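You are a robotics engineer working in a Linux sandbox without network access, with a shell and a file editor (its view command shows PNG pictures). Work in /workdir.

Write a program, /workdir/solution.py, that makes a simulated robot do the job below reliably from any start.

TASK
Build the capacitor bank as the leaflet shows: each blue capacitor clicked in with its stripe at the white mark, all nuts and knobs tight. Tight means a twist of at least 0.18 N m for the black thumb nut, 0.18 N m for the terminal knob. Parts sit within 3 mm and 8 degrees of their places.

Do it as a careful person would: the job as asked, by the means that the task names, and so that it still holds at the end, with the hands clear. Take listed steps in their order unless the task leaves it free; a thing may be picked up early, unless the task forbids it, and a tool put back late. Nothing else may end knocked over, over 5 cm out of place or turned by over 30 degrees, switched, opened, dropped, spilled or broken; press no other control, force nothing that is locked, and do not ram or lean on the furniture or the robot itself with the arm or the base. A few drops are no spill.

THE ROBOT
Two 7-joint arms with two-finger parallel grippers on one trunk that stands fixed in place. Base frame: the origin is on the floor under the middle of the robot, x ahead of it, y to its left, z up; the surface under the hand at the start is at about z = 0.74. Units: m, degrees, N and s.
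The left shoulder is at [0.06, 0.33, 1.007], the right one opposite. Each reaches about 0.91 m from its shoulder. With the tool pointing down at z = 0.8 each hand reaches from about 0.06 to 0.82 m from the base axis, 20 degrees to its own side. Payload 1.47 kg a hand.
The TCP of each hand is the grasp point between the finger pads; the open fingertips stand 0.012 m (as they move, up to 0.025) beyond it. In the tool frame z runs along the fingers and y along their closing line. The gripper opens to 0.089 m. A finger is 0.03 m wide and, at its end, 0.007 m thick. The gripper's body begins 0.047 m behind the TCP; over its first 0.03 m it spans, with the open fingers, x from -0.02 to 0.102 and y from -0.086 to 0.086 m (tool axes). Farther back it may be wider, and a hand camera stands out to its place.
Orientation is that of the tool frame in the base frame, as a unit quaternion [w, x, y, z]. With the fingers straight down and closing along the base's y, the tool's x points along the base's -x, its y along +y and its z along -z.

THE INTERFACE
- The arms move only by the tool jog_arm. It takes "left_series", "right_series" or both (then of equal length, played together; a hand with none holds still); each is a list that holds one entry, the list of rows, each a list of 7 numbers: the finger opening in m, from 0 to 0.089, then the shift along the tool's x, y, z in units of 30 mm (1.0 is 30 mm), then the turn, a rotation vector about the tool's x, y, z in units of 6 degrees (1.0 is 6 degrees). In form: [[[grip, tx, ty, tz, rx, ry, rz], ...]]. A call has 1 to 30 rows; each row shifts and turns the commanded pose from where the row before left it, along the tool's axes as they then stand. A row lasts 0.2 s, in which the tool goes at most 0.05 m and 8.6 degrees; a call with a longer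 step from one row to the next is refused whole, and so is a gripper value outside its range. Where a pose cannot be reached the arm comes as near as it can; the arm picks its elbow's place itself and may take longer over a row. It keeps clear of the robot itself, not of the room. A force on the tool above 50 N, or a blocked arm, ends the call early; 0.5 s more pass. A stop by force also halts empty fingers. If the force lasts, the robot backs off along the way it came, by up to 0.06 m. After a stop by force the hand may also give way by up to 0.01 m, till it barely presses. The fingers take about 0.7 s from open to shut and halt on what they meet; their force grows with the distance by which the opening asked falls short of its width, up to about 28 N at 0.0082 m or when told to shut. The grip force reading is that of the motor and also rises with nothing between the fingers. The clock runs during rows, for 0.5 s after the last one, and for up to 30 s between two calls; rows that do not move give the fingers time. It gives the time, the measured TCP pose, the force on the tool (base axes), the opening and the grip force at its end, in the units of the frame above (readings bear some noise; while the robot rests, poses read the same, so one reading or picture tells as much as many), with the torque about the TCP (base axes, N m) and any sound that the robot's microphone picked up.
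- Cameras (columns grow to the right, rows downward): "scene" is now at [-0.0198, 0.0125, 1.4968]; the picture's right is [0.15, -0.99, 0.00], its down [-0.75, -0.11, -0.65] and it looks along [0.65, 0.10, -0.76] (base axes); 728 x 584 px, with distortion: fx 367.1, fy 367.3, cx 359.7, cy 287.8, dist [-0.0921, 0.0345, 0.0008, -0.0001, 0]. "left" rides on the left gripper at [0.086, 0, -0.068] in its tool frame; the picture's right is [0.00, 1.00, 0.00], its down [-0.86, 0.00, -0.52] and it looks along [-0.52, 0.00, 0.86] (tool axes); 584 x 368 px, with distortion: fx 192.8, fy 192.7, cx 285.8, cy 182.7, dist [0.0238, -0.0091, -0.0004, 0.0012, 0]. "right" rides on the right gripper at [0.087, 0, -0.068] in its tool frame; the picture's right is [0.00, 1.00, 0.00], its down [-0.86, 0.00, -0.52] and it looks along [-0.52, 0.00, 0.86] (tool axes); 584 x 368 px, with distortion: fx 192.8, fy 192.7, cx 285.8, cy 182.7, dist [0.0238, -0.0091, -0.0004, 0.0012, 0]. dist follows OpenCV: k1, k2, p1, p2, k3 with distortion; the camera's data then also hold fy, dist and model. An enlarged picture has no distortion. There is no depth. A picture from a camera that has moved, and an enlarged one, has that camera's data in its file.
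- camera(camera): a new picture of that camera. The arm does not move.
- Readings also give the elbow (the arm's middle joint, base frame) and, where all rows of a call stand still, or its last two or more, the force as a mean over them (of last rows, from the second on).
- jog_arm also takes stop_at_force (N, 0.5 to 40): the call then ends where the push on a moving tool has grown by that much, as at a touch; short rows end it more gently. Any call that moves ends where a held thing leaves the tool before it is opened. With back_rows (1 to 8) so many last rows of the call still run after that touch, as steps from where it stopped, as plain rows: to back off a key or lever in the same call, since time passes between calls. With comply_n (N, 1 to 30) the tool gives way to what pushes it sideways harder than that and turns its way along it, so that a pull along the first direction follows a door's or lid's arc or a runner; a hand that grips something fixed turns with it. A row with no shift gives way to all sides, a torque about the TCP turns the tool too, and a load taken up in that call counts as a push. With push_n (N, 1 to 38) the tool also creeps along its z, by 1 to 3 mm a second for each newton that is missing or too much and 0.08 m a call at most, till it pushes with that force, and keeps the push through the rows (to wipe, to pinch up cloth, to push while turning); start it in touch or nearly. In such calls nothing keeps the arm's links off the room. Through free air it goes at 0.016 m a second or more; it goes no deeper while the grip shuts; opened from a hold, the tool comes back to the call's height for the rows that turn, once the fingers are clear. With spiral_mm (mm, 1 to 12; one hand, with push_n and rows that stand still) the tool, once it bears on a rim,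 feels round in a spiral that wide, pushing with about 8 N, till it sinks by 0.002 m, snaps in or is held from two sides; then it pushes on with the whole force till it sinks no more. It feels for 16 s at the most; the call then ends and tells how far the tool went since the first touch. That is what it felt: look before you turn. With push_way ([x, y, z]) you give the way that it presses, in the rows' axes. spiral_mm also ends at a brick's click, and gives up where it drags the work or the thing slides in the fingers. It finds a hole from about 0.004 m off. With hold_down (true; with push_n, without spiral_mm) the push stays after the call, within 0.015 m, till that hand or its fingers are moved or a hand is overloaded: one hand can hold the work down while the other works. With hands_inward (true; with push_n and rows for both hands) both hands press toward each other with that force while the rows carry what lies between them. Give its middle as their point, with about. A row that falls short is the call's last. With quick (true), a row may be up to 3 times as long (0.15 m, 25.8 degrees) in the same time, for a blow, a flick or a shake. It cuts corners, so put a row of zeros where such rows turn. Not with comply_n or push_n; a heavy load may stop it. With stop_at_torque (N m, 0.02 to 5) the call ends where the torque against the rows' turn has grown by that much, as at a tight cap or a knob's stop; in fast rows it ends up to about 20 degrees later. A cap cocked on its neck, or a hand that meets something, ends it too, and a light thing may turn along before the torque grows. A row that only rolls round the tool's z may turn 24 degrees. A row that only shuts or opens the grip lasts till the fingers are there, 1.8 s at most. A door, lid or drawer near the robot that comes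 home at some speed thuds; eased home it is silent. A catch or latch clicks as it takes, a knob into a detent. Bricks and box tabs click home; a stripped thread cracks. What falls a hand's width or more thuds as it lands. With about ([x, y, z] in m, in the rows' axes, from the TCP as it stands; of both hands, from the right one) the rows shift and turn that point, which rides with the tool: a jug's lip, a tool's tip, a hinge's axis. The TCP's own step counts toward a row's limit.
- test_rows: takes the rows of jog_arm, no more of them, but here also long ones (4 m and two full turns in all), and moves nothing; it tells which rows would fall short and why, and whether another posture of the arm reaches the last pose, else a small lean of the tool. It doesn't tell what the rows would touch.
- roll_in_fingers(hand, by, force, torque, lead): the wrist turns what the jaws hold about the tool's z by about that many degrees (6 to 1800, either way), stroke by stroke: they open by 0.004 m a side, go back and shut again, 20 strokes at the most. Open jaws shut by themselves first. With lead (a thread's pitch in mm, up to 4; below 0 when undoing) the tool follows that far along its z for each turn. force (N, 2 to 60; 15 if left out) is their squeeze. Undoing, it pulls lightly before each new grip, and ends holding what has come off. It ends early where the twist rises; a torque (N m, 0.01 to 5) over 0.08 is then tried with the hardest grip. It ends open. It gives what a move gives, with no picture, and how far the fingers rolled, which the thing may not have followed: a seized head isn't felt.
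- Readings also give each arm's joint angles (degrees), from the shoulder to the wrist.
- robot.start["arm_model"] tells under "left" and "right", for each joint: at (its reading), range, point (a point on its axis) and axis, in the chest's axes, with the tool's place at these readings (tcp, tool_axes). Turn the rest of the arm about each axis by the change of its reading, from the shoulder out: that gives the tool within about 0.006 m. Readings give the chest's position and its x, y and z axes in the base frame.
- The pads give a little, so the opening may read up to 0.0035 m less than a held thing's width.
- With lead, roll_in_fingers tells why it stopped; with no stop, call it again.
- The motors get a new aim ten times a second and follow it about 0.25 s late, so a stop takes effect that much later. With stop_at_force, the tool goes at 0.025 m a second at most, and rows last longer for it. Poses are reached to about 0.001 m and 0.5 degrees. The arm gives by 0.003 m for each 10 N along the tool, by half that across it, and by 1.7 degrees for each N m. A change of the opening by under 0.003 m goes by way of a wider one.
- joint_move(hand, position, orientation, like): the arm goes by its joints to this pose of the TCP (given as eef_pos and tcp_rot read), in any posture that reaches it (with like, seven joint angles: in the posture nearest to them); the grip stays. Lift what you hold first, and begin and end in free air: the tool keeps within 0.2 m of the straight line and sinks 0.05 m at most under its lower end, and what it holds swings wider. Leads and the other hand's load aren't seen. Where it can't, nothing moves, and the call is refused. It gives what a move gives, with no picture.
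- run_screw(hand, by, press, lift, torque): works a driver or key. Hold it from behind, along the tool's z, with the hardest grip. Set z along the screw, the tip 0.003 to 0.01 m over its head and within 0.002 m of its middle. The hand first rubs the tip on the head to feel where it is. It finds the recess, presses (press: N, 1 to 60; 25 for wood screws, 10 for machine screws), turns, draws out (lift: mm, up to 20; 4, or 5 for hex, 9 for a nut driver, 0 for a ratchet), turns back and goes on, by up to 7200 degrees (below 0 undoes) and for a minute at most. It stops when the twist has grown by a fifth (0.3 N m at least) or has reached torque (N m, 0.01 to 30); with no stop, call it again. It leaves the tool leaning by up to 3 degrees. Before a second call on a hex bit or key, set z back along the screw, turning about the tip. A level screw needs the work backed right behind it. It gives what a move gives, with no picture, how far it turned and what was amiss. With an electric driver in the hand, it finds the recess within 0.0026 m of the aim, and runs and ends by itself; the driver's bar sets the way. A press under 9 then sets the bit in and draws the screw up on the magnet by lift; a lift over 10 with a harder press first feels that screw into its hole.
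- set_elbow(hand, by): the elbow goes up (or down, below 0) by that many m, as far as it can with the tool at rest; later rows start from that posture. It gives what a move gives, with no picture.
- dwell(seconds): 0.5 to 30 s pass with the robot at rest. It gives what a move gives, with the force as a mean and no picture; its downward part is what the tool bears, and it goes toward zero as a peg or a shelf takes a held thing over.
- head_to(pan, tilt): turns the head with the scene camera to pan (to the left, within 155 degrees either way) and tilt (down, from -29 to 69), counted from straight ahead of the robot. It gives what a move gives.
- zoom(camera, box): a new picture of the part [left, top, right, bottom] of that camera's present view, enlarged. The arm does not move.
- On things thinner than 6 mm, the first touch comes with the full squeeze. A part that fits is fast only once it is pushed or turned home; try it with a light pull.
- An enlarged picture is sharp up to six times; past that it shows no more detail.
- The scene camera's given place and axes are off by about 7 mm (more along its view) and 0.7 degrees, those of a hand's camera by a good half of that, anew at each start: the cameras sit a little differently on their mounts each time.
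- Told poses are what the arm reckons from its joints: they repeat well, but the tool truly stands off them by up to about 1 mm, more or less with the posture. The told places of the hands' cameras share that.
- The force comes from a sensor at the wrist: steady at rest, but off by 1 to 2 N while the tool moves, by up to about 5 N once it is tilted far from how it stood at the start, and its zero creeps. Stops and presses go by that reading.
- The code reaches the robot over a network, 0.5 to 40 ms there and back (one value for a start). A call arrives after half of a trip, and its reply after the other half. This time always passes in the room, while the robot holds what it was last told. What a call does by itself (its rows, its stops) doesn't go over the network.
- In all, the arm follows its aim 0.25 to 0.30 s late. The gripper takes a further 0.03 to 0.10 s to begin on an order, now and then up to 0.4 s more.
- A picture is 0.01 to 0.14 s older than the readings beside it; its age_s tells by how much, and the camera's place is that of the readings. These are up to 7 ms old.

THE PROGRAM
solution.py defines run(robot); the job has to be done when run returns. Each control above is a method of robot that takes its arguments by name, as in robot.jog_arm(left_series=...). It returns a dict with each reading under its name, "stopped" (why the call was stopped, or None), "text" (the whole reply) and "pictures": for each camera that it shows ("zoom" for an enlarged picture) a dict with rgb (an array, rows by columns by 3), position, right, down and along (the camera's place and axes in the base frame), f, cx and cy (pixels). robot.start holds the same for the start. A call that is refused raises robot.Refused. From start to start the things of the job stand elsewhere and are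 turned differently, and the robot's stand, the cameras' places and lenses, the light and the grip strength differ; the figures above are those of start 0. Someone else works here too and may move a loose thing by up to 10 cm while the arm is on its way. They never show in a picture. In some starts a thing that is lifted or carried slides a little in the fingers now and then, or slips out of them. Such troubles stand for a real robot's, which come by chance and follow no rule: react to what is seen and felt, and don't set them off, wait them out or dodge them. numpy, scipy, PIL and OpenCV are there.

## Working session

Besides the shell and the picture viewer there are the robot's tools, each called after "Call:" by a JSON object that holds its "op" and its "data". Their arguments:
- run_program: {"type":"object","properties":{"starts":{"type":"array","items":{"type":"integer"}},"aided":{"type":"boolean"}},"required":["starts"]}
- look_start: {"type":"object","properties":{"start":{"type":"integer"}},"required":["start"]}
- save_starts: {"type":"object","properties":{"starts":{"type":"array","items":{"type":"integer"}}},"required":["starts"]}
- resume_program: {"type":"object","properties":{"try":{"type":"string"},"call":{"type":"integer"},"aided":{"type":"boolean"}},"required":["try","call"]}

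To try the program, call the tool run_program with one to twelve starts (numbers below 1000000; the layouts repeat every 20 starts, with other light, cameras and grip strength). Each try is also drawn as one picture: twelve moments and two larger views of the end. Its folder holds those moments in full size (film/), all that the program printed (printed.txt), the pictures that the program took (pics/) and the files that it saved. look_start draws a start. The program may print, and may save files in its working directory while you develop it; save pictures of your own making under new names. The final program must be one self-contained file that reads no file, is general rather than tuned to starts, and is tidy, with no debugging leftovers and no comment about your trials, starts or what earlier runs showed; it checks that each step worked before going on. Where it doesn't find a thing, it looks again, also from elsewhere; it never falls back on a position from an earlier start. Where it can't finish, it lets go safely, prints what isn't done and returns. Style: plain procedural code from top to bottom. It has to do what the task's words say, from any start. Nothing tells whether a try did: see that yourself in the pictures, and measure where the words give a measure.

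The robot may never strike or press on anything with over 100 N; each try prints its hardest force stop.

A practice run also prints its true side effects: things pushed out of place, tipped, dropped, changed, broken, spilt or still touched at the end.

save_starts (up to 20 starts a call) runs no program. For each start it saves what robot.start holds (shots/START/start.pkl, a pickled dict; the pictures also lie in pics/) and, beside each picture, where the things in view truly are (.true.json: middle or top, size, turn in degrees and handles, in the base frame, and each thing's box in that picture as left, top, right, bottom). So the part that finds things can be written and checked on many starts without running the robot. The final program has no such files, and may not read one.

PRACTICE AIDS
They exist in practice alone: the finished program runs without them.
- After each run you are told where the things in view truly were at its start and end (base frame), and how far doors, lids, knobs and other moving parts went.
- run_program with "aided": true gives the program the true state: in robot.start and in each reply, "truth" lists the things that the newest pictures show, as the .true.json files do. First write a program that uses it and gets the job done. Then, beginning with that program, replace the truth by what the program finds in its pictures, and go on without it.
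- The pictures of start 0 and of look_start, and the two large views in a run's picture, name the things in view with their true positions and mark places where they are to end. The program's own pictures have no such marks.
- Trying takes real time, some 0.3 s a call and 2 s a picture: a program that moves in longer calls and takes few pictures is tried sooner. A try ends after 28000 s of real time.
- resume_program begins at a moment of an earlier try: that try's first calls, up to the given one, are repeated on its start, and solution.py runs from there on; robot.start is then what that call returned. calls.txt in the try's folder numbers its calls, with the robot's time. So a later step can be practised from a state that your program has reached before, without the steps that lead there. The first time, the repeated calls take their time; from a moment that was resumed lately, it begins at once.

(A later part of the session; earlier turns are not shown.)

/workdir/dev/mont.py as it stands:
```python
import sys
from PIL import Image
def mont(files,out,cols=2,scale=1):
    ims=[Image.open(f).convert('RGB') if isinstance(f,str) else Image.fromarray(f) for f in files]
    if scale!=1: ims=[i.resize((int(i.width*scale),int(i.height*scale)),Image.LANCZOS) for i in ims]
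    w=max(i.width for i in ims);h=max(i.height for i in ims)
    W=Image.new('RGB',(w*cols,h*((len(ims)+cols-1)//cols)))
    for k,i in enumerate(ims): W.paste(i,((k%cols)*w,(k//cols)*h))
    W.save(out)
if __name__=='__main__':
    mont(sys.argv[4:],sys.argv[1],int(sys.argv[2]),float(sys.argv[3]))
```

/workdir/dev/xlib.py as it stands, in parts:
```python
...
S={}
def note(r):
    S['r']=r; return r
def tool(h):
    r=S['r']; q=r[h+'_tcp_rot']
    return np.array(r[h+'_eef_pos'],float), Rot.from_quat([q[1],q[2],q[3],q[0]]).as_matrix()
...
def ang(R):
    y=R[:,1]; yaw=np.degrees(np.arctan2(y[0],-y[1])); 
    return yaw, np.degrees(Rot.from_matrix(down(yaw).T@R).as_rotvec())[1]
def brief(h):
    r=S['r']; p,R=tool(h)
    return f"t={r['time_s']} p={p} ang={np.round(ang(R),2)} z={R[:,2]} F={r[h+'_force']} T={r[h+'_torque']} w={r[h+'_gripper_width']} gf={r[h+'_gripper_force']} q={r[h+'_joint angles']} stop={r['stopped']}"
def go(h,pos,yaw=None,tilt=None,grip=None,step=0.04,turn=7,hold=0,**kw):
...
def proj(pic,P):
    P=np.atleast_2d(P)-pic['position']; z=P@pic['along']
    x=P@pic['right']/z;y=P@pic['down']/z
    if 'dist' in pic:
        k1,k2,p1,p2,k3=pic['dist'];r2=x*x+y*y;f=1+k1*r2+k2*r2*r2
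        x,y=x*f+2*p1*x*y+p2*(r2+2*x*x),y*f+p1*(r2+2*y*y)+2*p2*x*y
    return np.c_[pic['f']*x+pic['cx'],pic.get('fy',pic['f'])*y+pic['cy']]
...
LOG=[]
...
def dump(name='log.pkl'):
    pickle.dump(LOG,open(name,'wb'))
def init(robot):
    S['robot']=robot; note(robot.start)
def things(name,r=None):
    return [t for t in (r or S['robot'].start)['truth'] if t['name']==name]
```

View /workdir/pics/m.png

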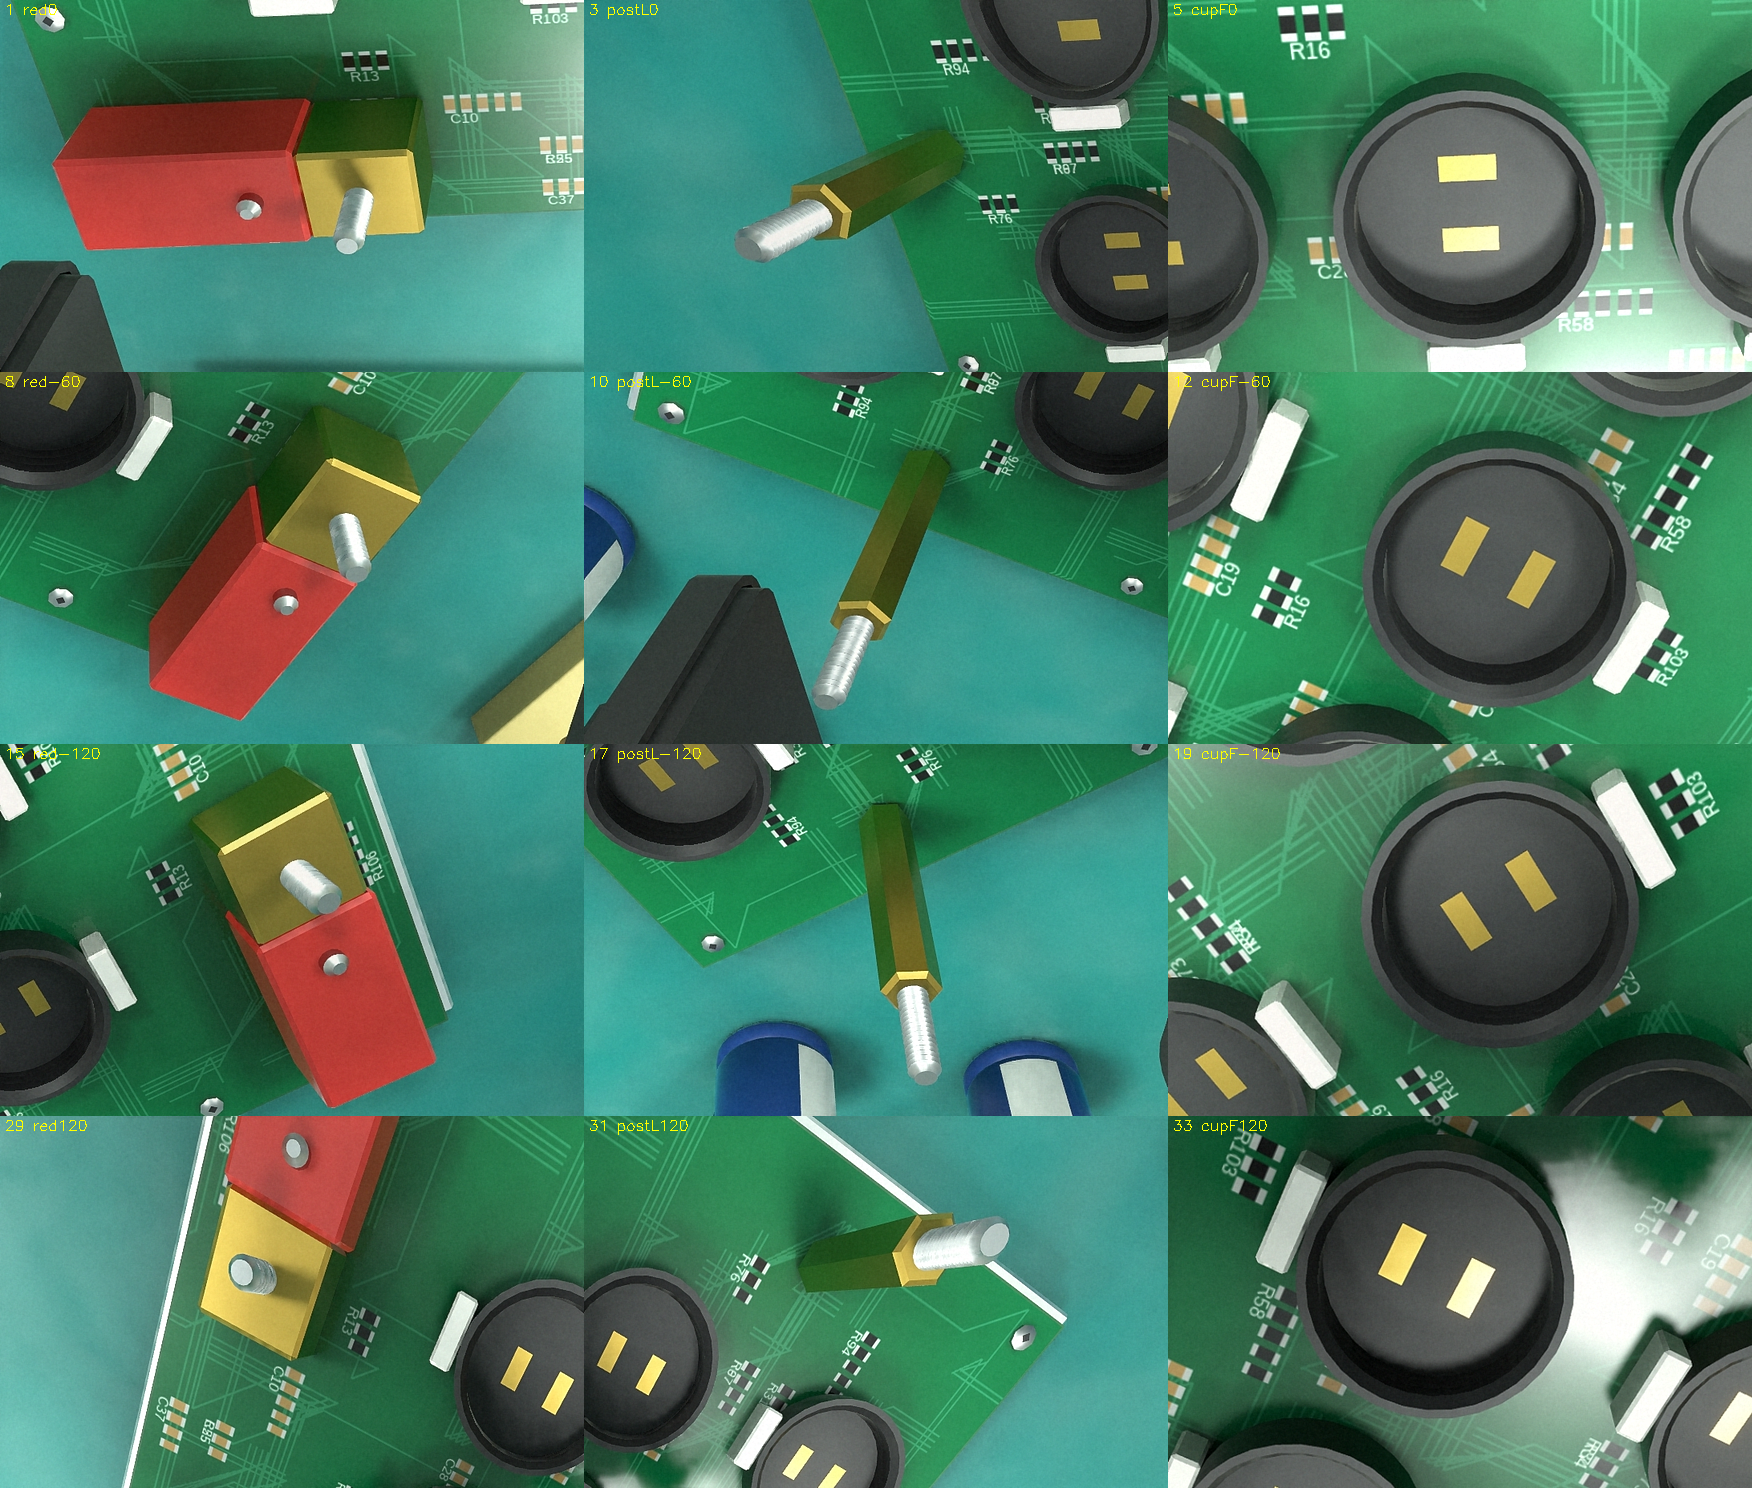

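View /workdir/pics/m2.png

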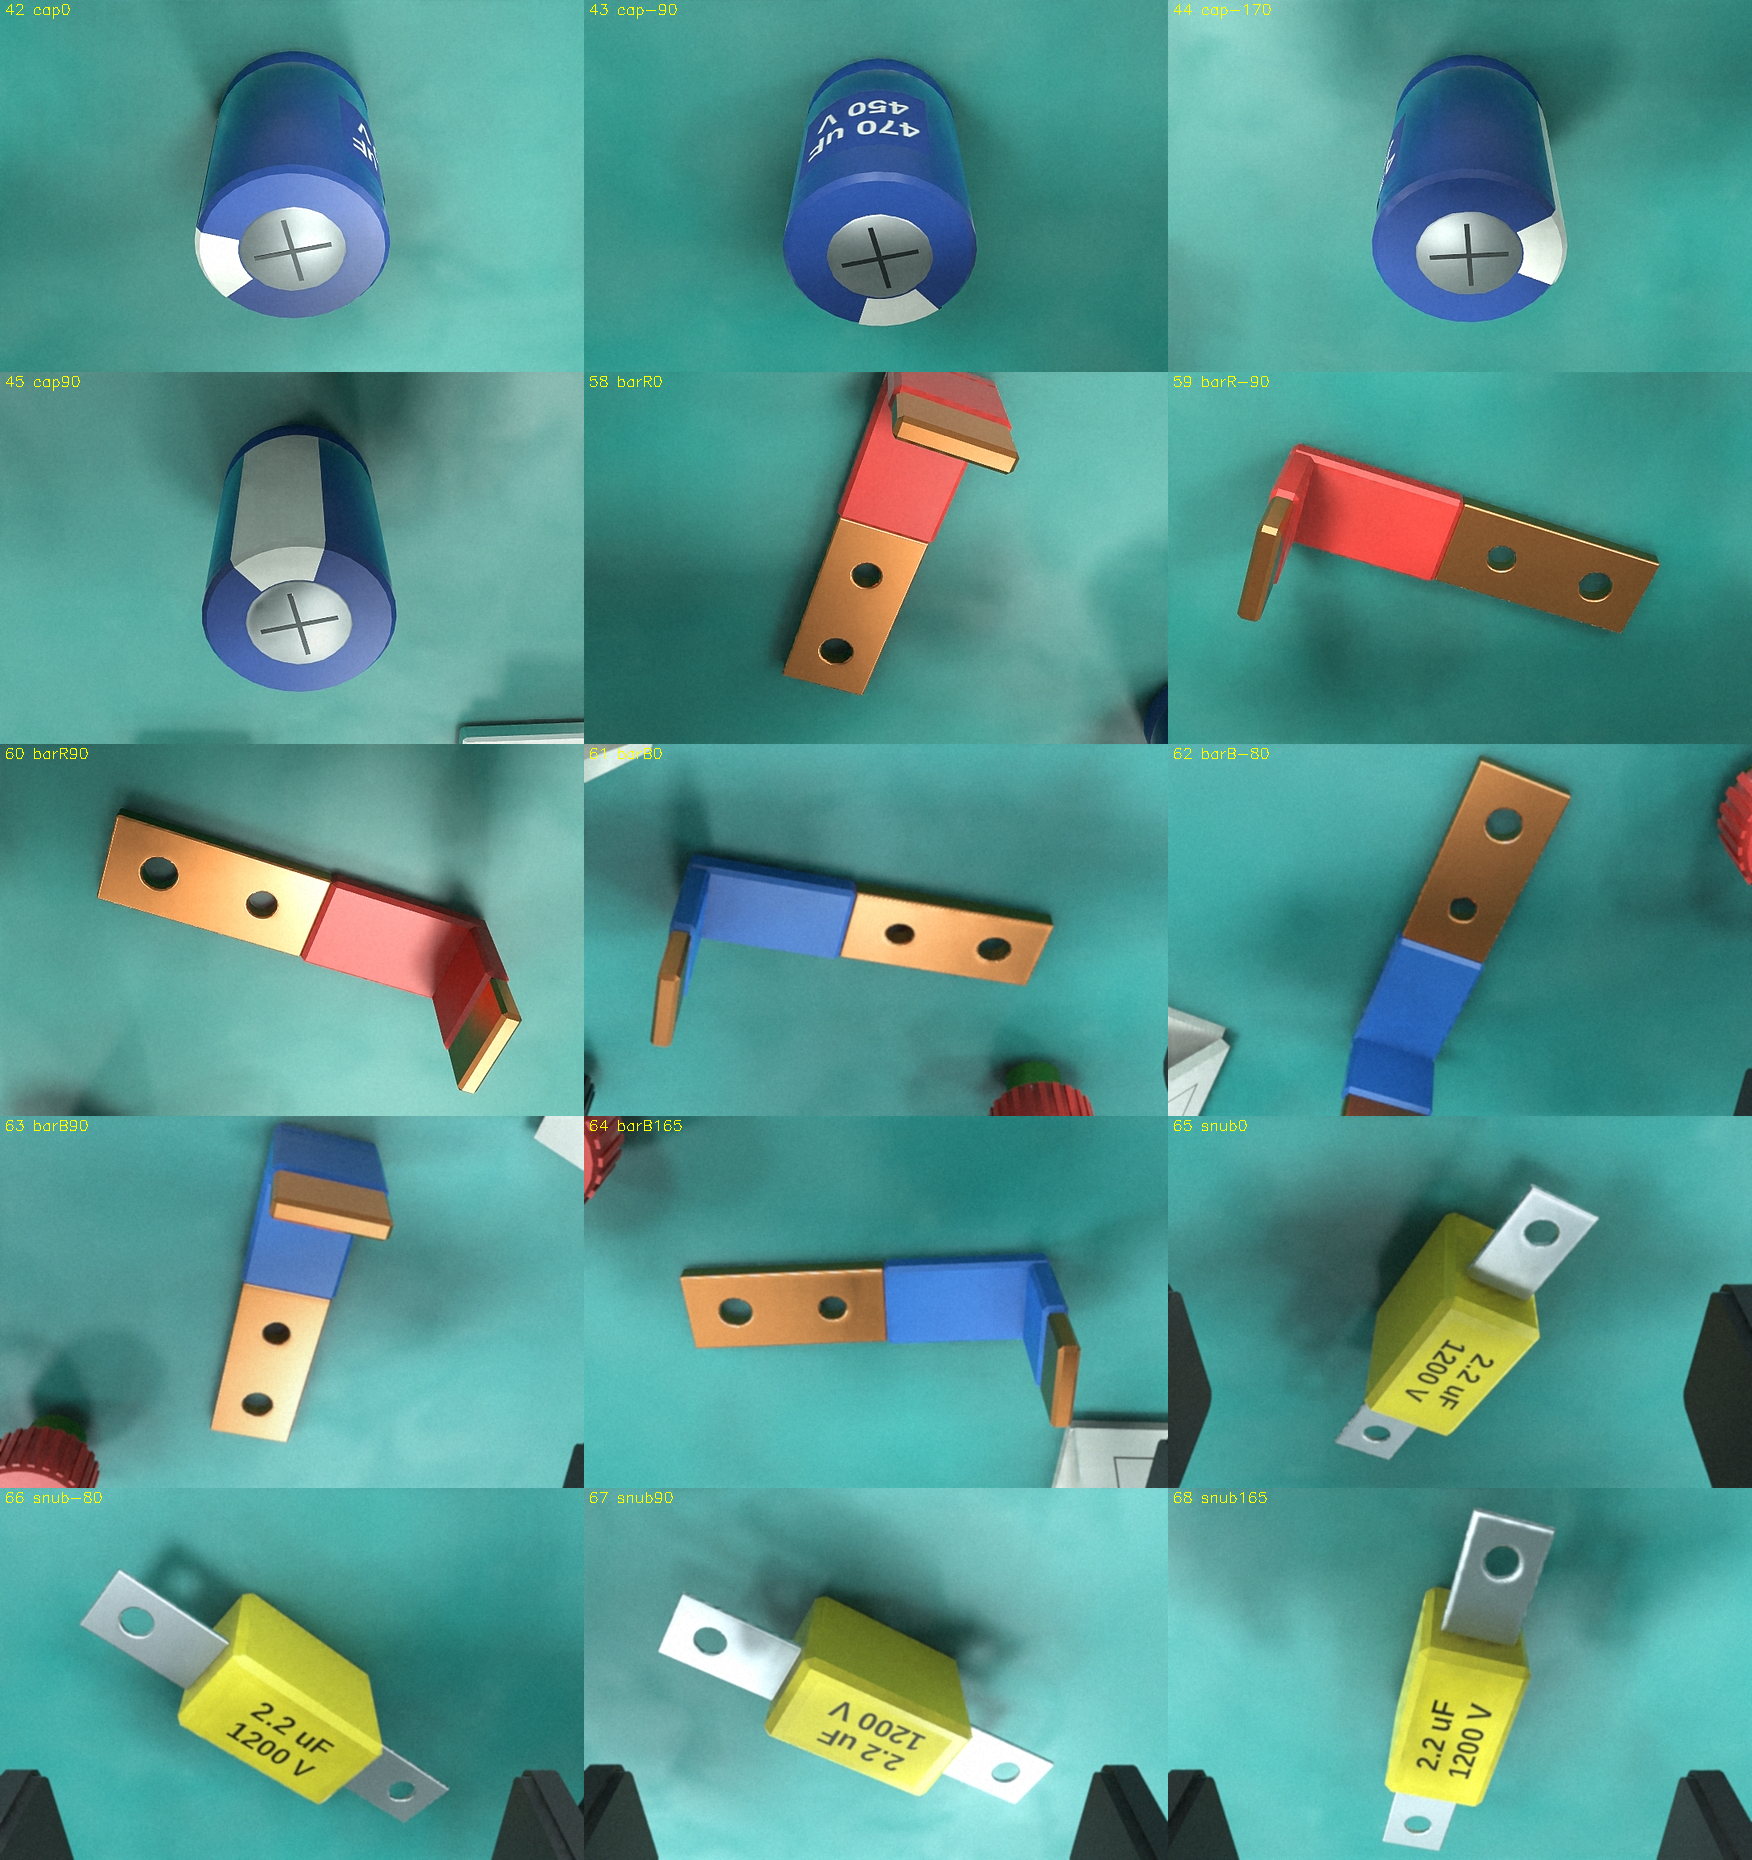

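View /workdir/pics/m3.png

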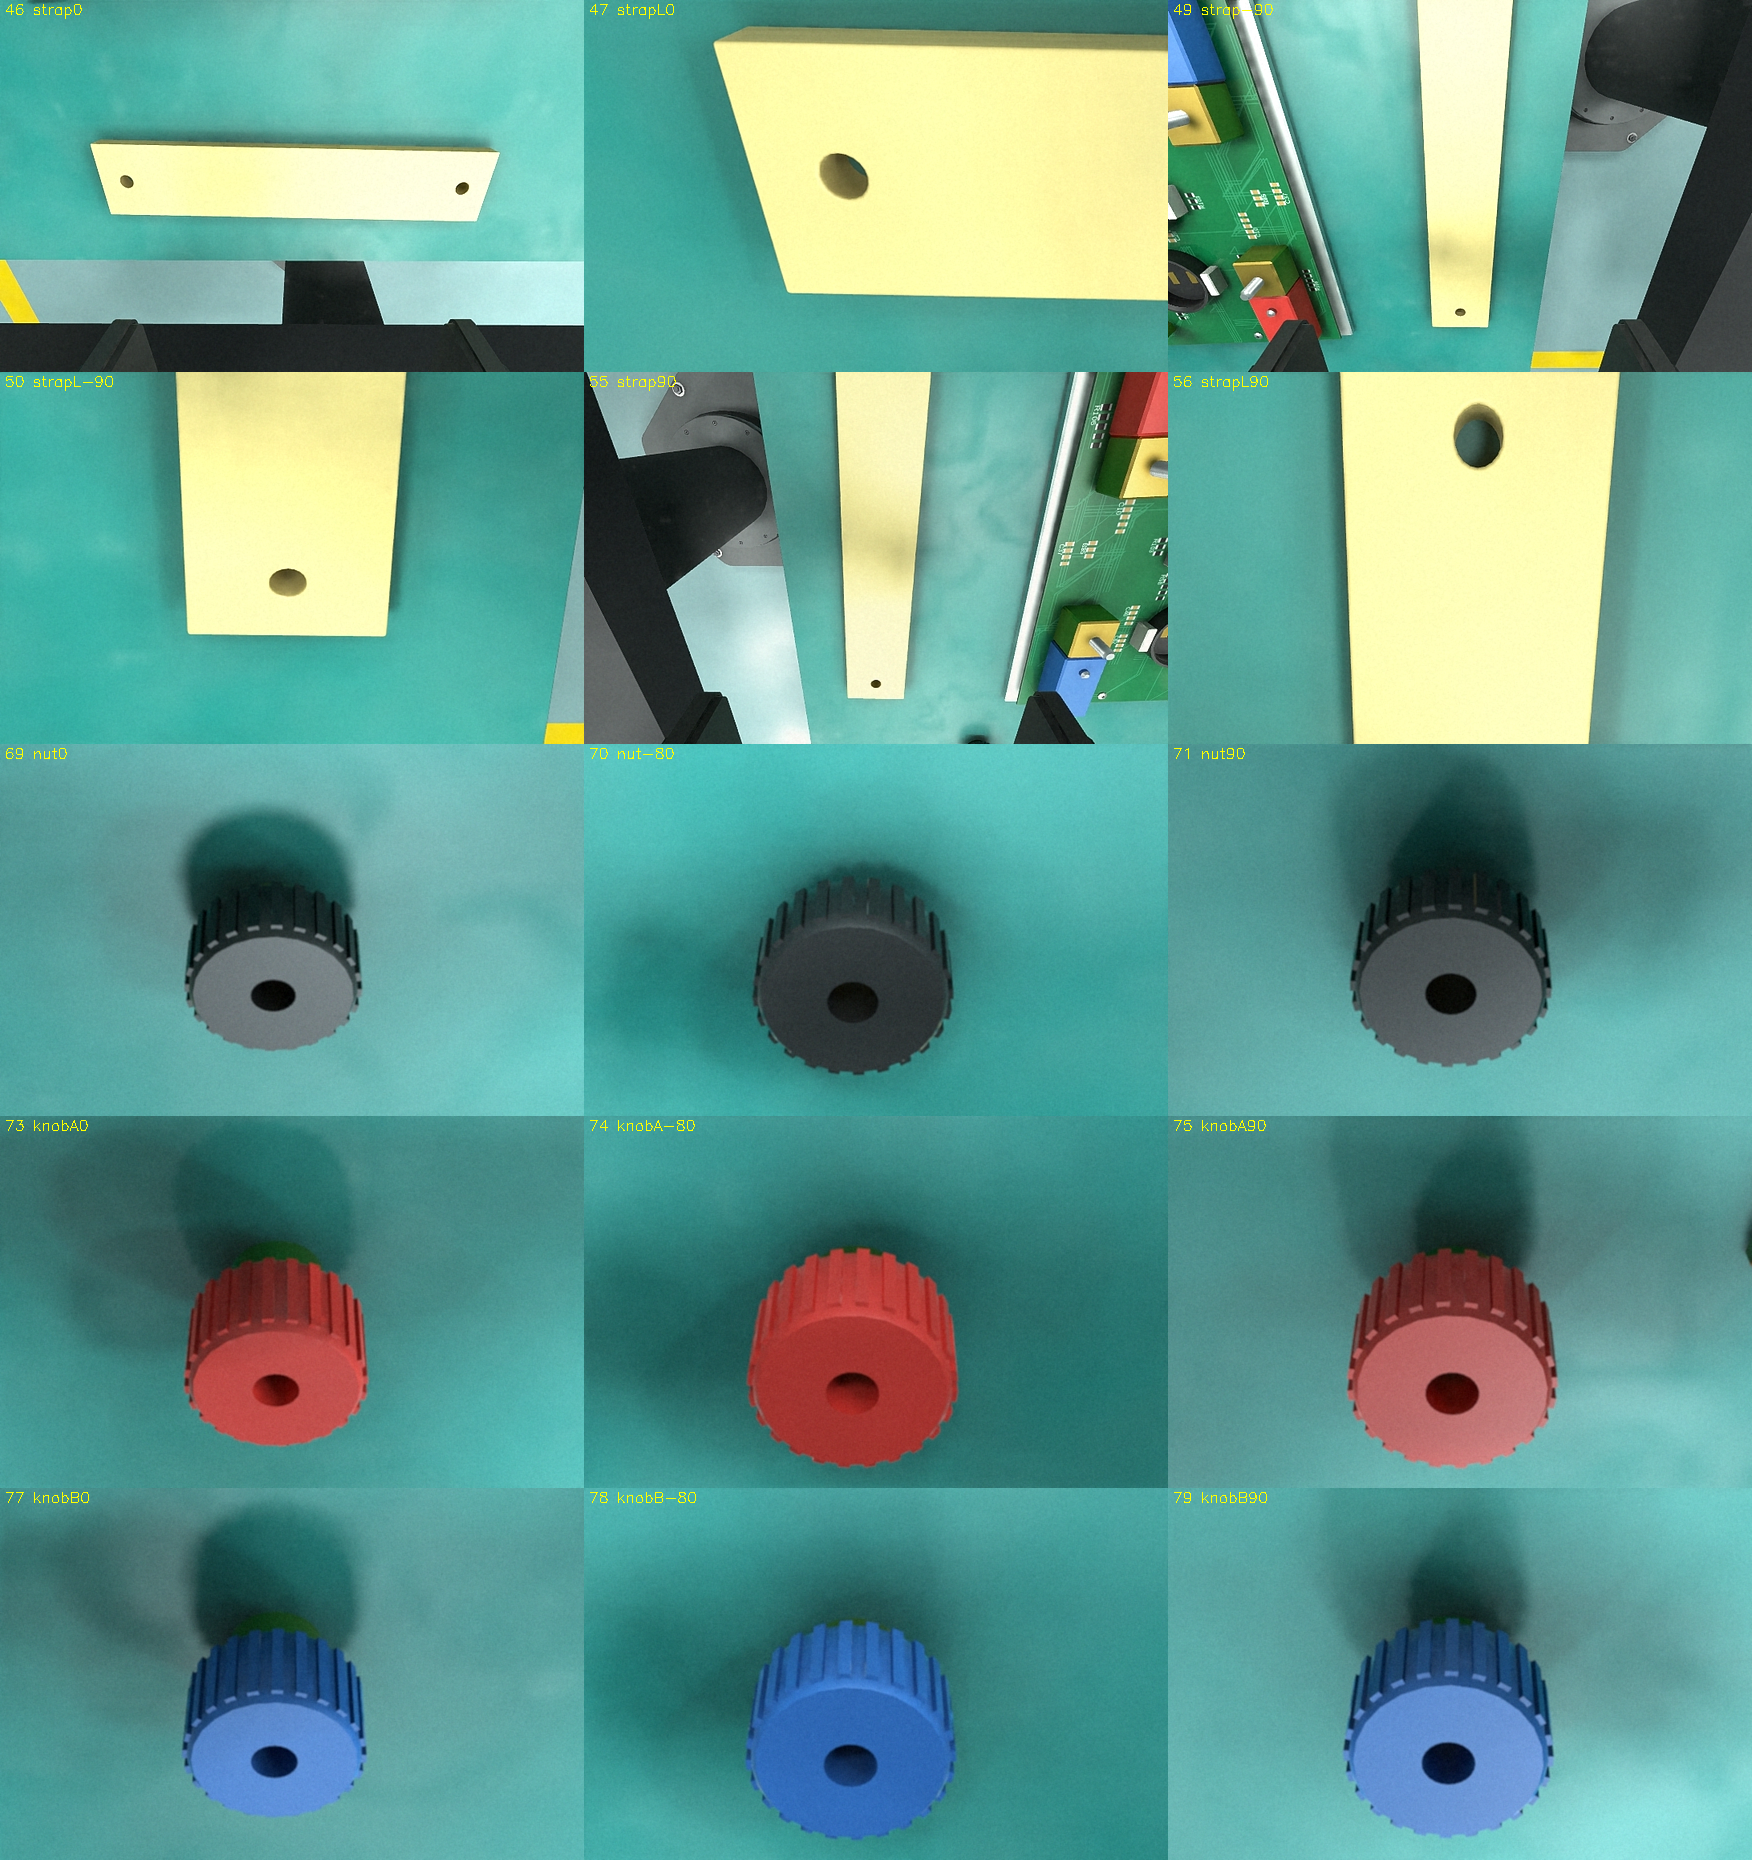

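```bash
cd /workdir; cat > dev/ba0.py <<'E'
import sys,pickle,cv2,numpy as np
sys.path.insert(0,'dev')
from xlib import *
from scipy.optimize import least_squares
L=pickle.load(open('runs/004_start10/log.pkl','rb'))
def ray(pic,uv):
    uv=np.atleast_2d(uv)
    return ((uv[:,0:1]-pic['cx'])/pic['f'])*pic['right']+((uv[:,1:2]-pic['cy'])/pic['f'])*pic['down']+pic['along']
b=np.array([0.521,0.07]);a=np.radians(-87)
Rb=Rot.from_euler('z',a).as_matrix(); tb=np.array([*b,0.74])
sift=cv2.SIFT_create(contrastThreshold=0.02)
# rectify every picture on the pcb plane, match there
res=0.0002; ext=0.13
gx,gy=np.meshgrid(np.arange(-ext,ext,res),np.arange(ext,-ext,-res))
def rect(pic,z):
    P=np.c_[gx.ravel(),gy.ravel(),np.full(gx.size,z)]@Rb.T+tb
    uv=proj(pic,P).astype(np.float32).reshape(*gx.shape,2)
    return cv2.remap(pic['rgb'],uv[...,0],uv[...,1],cv2.INTER_CUBIC)
from mont import mont
mont([rect(L[i]['pic'],0.012) for i in (0,21)],'pics/m.png',2,0.65)
for i in range(0,42,7): print(L[i]['tool'][0],ang(L[i]['tool'][1]),L[i]['pic']['f'],L[i+1]['pic']['f'],L[i+5]['pic']['f'])
E
python3 dev/ba0.py
```

```text
[0.5002 0.0708 0.8703] (np.float64(0.0003437774272937869), np.float64(-0.11459220838509336)) 266.9 992.2 1150.5
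[0.5112 0.0868 0.8698] (np.float64(-59.90221490485277), np.float64(-0.05724091412017175)) 268.3 1028.1 1150.5
[0.5315 0.0869 0.8702] (np.float64(-119.9987736230508), np.float64(0.0838851145915365)) 268.3 867.3 1150.5
[0.5403 0.0738 0.8692] (np.float64(-169.7874759222228), np.float64(-0.02039863637089468)) 267.1 681.1 1150.5
[0.5314 0.0522 0.8706] (np.float64(119.89955189316464), np.float64(-0.19828275814286436)) 267.5 624.0 1150.5
[0.5109 0.0529 0.8704] (np.float64(60.001505184191295), np.float64(0.05729832451303757)) 268.3 802.4 1151.6
```

View /workdir/pics/m.png

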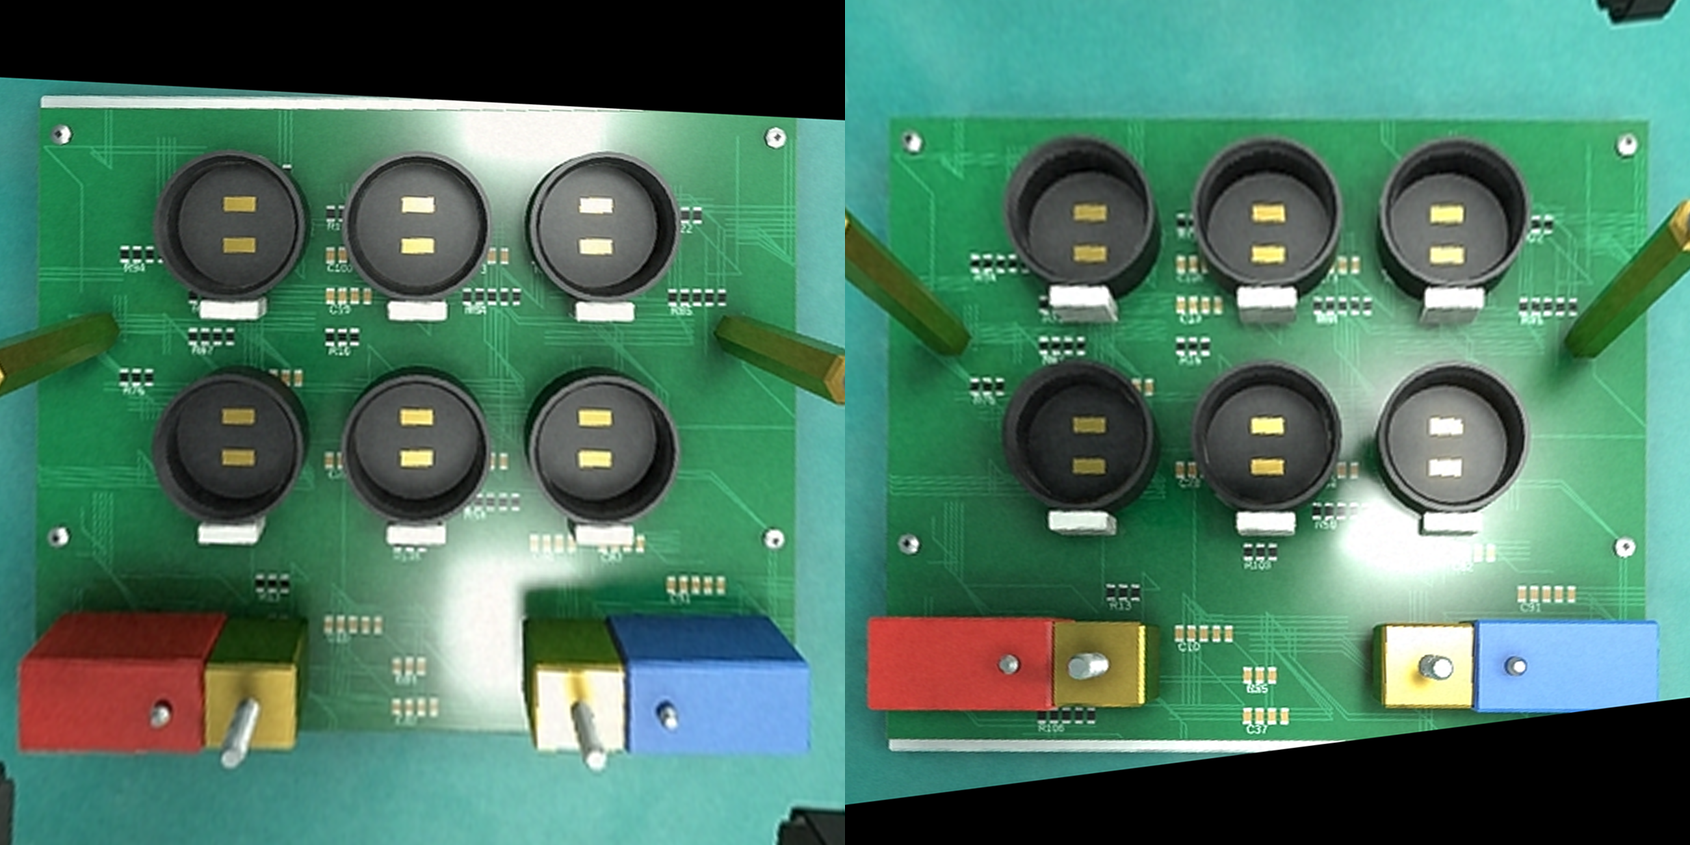

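```bash
cd /workdir; cat > dev/ba1.py <<'E'
import sys,pickle,cv2,numpy as np
sys.path.insert(0,'dev')
from xlib import *
from scipy.optimize import least_squares
L=pickle.load(open('runs/004_start10/log.pkl','rb'))
b=np.array([0.521,0.07]);a=np.radians(-87)
Rb=Rot.from_euler('z',a).as_matrix(); tb=np.array([*b,0.74])
pads=np.array([[x,y+dy,0.0145] for x in(-.054,0,.054) for y in(-.004,.060) for dy in(-.006,.006)])
obs=[]
for i in range(42):
    pic=L[i]['pic']; im=pic['rgb'].astype(np.float32); v=cv2.GaussianBlur(im[...,0],(0,0),0.6)
    uv=proj(pic,pads@Rb.T+tb)
    for j,u in enumerate(uv):
        z=(pads[j]@Rb.T+tb-pic['position'])@pic['along']; s=pic['f']/z*0.001
        w=int(12*s)
        if not(w<u[0]<584-w and w<u[1]<372-w): continue
        x0,y0=int(u[0])-w,int(u[1])-w; roi=v[y0:y0+2*w,x0:x0+2*w]
        lo=np.median(roi); c=roi[w//2:-w//2,w//2:-w//2].max()
        n,lab,st,ce=cv2.connectedComponentsWithStats((roi>(lo+c)/2).astype(np.uint8))
        ok=[k for k in range(1,n) if 15*s*s<st[k,4]<60*s*s and st[k,0]>0 and st[k,1]>0 and st[k,0]+st[k,2]<2*w and st[k,1]+st[k,3]<2*w]
        if not ok: continue
        k=min(ok,key=lambda k:np.hypot(*(ce[k]-w)))
        if np.hypot(*(ce[k]-w))<5*s: obs.append((i,j,ce[k]+[x0,y0]))
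print(len(obs))
def camof(i,ext,st):
    pic=dict(L[i]['pic']); p,R=L[i]['tool']
    A=np.column_stack([pic['right'],pic['down'],pic['along']])
    dR=Rot.from_rotvec(st[3:]).as_matrix()@R@Rot.from_rotvec(ext[3:]).as_matrix()@R.T
    A=dR@A; pic['position']=pic['position']+R@ext[:3]+st[:3]
    pic['right'],pic['down'],pic['along']=A.T
    return pic
def res(x):
    ext=x[:6]; st=x[6:42].reshape(6,6); P=x[42:].reshape(-1,3)
    cams={i:camof(i,ext,st[i//7]) for i in {o[0] for o in obs}}
    r=[(proj(cams[i],P[j])[0]-u)/0.3 for i,j,u in obs]
    return np.r_[np.concatenate(r),ext[:3]/0.004,ext[3:]/0.01,(st[:,:3]/0.0004).ravel(),(st[:,3:]/0.001).ravel()]
x0=np.r_[np.zeros(42),(pads@Rb.T+tb).ravel()]
s=least_squares(res,x0,loss='soft_l1',x_scale=0.001)
x=s.x;print('ext',x[:3]*1000,np.degrees(x[3:6]));st=x[6:42].reshape(6,6);print(st[:,:3]*1000,np.degrees(st[:,3:]))
print((x[42:].reshape(-1,3)-tb)@Rb*1000); print(np.median(np.abs(s.fun[:2*len(obs)]))*0.3)
pickle.dump([camof(i,x[:6],st[i//7] if i<42 else np.zeros(6)) for i in range(61)],open('dev/cams.pkl','wb'))
E
python3 dev/ba1.py
```

```text
118
ext [ 2.9573  0.2788 -0.0931] [-0.0697 -0.0951 -0.0288]
[[ 0.0048  0.1213  0.172 ]
 [-0.0362 -0.1312  0.1271]
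 [ 0.0159 -0.0366 -0.1145]
 [ 0.0737  0.1511 -0.2343]
 [-0.1197 -0.0681  0.0232]
 [ 0.0582 -0.0291  0.0099]] [[ 0.0019 -0.003  -0.0085]
 [-0.003  -0.013   0.0067]
 [ 0.0138  0.0023  0.0155]
 [ 0.0038  0.0118 -0.0061]
 [ 0.0009  0.0088  0.0057]
 [-0.019   0.0051 -0.0127]]
[[-59.3985 -12.7897   0.8834]
 [-59.35     0.6275   0.9785]
 [-59.1203  56.6512   1.2115]
 [-59.0397  70.0517   1.1972]
 [ -1.2207 -12.9754   1.6546]
 [ -1.1754   0.4246   1.5995]
 [ -0.9423  56.3439   1.541 ]
 [ -0.8896  69.7361   1.5584]
 [ 56.9869 -13.1776   1.1412]
 [ 56.9987   0.2509   1.1998]
 [ 57.2035  56.1906   1.1147]
 [ 57.2696  69.5861   1.1572]]
0.202782712957152
```

```bash
cd /workdir; cat >> dev/ba1.py <<'E'
def pads_of(q):
    P=np.array([[x,q[3]*0+y+dy,q[3]] for x in(-.052,0,.052) for y in(-.004,.058) for dy in(-.006,.006)])
    return P@Rot.from_euler('z',a+q[2]).as_matrix().T+tb+[q[0],q[1],0]
def res2(x):
    ext=x[:6]; st=x[6:42].reshape(6,6); P=pads_of(x[42:])
    cams={i:camof(i,ext,st[i//7]) for i in {o[0] for o in obs}}
    r=[(proj(cams[i],P[j])[0]-u)/0.3 for i,j,u in obs]
    return np.r_[np.concatenate(r),ext[:3]/0.004,ext[3:]/0.01,(st[:,:3]/0.0004).ravel(),(st[:,3:]/0.001).ravel()]
s=least_squares(res2,np.r_[np.zeros(45),0.02],loss='soft_l1',x_scale=0.001)
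x=s.x;print('ext',x[:3]*1000,np.degrees(x[3:6]));st=x[6:42].reshape(6,6);print(st[:,:3]*1000,np.degrees(st[:,3:]),x[42:]); print(np.median(np.abs(s.fun[:2*len(obs)]))*0.3)
Rb2=Rot.from_euler('z',a+x[44]).as_matrix(); tb2=tb+[x[42],x[43],0]
pickle.dump(([camof(i,x[:6],st[i//7] if i<42 else np.zeros(6)) for i in range(61)],Rb2,tb2),open('dev/cams.pkl','wb'))
E
python3 dev/ba1.py | tail -15
cat > dev/tri.py <<'E'
import sys,pickle,cv2,numpy as np
sys.path.insert(0,'dev')
from xlib import *
C,Rb,tb=pickle.load(open('dev/cams.pkl','rb'))
def ray(pic,u):
    d=((u[0]-pic['cx'])/pic['f'])*pic['right']+((u[1]-pic['cy'])/pic['f'])*pic['down']+pic['along']; return d/np.linalg.norm(d)
def tri(name,obs,R=Rb,t=tb):
    A=np.zeros((3,3));b=np.zeros(3)
    for i,u,v in obs:
        d=ray(C[i],(u%584,v%372));M=np.eye(3)-np.outer(d,d);A+=M;b+=M@C[i]['position']
    P=np.linalg.solve(A,b)
    print(name,np.round((P-t)@R*1000,1),np.round([np.linalg.norm(proj(C[i],P)[0]-(u%584,v%372)) for i,u,v in obs],1))
if __name__=='__main__':
    tri('stud top',[(1,346,246),(8,355,574),(15,327,903),(29,243,1274)])
    tri('pin top',[(1,247,210),(8,286,605),(15,336,965),(29,295,1149)])
    tri('post top',[(3,746,245),(10,828,701),(17,926,1077),(31,994,1239)])
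    tri('red corner front-left',[(1,88,249),(8,241,719),(15,433,1062)])
    tri('red corner back-left',[(1,56,163),(8,152,686),(15,333,1104)])
    tri('red corner front-right',[(1,311,238),(8,354,587),(15,371,893),(29,232,1183)])
    tri('brass corner back-right',[(1,411,155),(8,332,464),(15,222,853),(29,294,1355)])
    tri('brass corner front-right',[(1,422,231),(8,415,501),(15,330,797),(29,205,1306)])
    tri('pcb corner back-left',[(10,633,419),(17,705,966),(31,1060,1324)])
    tri('screw',[(10,671,413),(17,712,943),(31,1024,1337)])
    tri('screw2',[(1,51,22),(8,61,597),(15,211,1107)])
    tri('post shoulder centre',[(3,818,213),(10,861,622),(17,912,991),(31,925,1248)])
    tri('mark',[(5,1476,358),(12,1629,648),(19,1636,835),(33,1287,1220)])
E
python3 dev/tri.py
```

```text
 [ 57.2696  69.5861   1.1572]]
0.202782712957152
ext [-4.2944  0.2325 -0.0217] [-0.0948 -0.1226 -0.003 ]
[[ 0.0583  0.0647  0.2638]
 [-0.0336 -0.041   0.2127]
 [-0.0044 -0.0224 -0.21  ]
 [ 0.035   0.1179  0.0083]
 [-0.0542 -0.093  -0.1511]
 [-0.0008 -0.0232 -0.0914]] [[-0.0254 -0.0211 -0.0305]
 [ 0.0005 -0.0138 -0.0074]
 [ 0.0224 -0.0066  0.0247]
 [-0.0121 -0.0001  0.0095]
 [-0.0008  0.0117 -0.009 ]
 [-0.0153  0.0004  0.0113]] [-0.0017  0.001  -0.0042  0.0222]
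0.24577259814557806
stud top [-42.9 -66.5  56.7] [1.2 0.8 1.7 0.6]
pin top [-65.  -66.8  44.8] [0.9 0.7 0.9 0.4]
post top [-92.4  27.2  90. ] [3.1 2.3 1.2 2.3]
red corner front-left [-101.7  -77.8   42.4] [0.7 1.1 0.4]
red corner back-left [-102.4  -56.    41. ] [1.3 1.4 0.7]
red corner front-right [-54.7 -77.1  43.1] [2.4 4.4 4.2 4. ]
brass corner back-right [-31.8 -56.8  42. ] [3.1 2.1 1.2 3.2]
brass corner front-right [-32.  -76.7  41.9] [3.3 1.7 3.2 3.2]
pcb corner back-left [-111.    91.5   21.6] [2.3 1.3 2.9]
screw [-103.9   84.    23.2] [0.2 0.5 0.5]
screw2 [-102.9  -32.7   24.6] [0.7 0.6 0.2]
post shoulder centre [-92.2  26.9  71.6] [1.4 1.  1.4 3. ]
mark [  0.  -27.5  31.2] [0.9 1.5 0.3 2.5]
```

```bash
cd /workdir; cat > dev/e3.py <<'E'
def jog(h,rows,**kw):
    return note(S['robot'].jog_arm(**{h+'_series':[[[float(v) for v in r] for r in rows]]},**kw))
def run(robot):
    init(robot)
    bt=things('link board')[0]; b=np.array(bt['centre']); a=np.radians(bt['yaw'])
    B=lambda x,y,z: np.array([b[0]+x*np.cos(a)-y*np.sin(a),b[1]+x*np.sin(a)+y*np.cos(a),0.74+z])
    go('right',[0.3,-0.45,1.0],0)
    h='left'
    # gripper seen from the head
    go(h,[0.5,0.05,1.25],0,0); go(h,[0.5,0.05,1.25],0,0)
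    note(robot.head_to(pan=4,tilt=22))
    for g in (0.089,0.045,0.026):
        jog(h,[[g,0,0,0,0,0,0]]); print(brief(h))
        c=robot.camera(camera='scene')['pictures']['scene']; u=proj(c,tool(h)[0]+[0,0,0.04])[0]
        pic=robot.zoom(camera='scene',box=[int(u[0]-75),int(u[1]-60),int(u[0]+75),int(u[1]+60)])['pictures']['zoom']
        LOG.append(dict(tag=f'grip{g}',h=h,pic=pic,tool=tool(h),w=S['r'][h+'_gripper_width']))
        pic=robot.zoom(camera=h,box=[0,0,584,368])['pictures']['zoom']
        LOG.append(dict(tag=f'fing{g}',h=h,pic=pic,tool=tool(h),w=S['r'][h+'_gripper_width']))
    go(h,[0.5,0.05,1.25],90,0);go(h,[0.5,0.05,1.25],90,0)
    u=proj(c,tool(h)[0]+[0,0.02,0.04])[0]
    pic=robot.zoom(camera='scene',box=[int(u[0]-100),int(u[1]-80),int(u[0]+100),int(u[1]+80)])['pictures']['zoom']
    LOG.append(dict(tag=f'gripside',h=h,pic=pic,tool=tool(h),w=S['r'][h+'_gripper_width']))
    note(robot.head_to(pan=0,tilt=50))
    # fine positioning
    P=[0.48,0.35,0.86]
    go(h,P,0,0,grip=0.026); print('arrive',brief(h))
    for k in range(3):
        jog(h,[[0.026,0,0,0,0,0,0]]); print('zero',brief(h))
    for k in range(6):
        jog(h,[[0.026,0.01,0,0,0,0,0]]); print('x+0.3mm',brief(h))
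    for k in range(4):
        jog(h,[[0.026,-0.02,0,0,0,0,0]]); print('x-0.6mm',brief(h))
    for k in range(4):
        jog(h,[[0.026,0,0,0,0,0,0.03]]); print('rz .18',brief(h))
    for k in range(4):
        go(h,P,0,0); print('again',brief(h))
    go(h,[0.48,0.35,0.78],0,0)
    r=go(h,[0.48,0.35,0.755],0,0,step=0.002,stop_at_force=4); print('touch',brief(h),r['text'][:200])
    note(robot.dwell(seconds=1)); print(brief(h))
    go(h,[0.48,0.35,0.9],0,0)
    # push the board from its left
    go(h,B(-0.15,-0.0,0.16),-90,0,grip=0.0); go(h,B(-0.15,-0.0,0.029),-90,0)
    for k in range(6):
        r=go(h,B(-0.125+0.02*k,0,0.029),-90,0,step=0.004,stop_at_force=20,hold=0); print('push',brief(h))
        if r['stopped']: break
    p=tool(h)[0]; go(h,p+[0,0.01,0]); go(h,p+[0,0.01,0.15])
    dump()
E
cat dev/xlib.py dev/e3.py > solution.py
```

```text
(no output)
```

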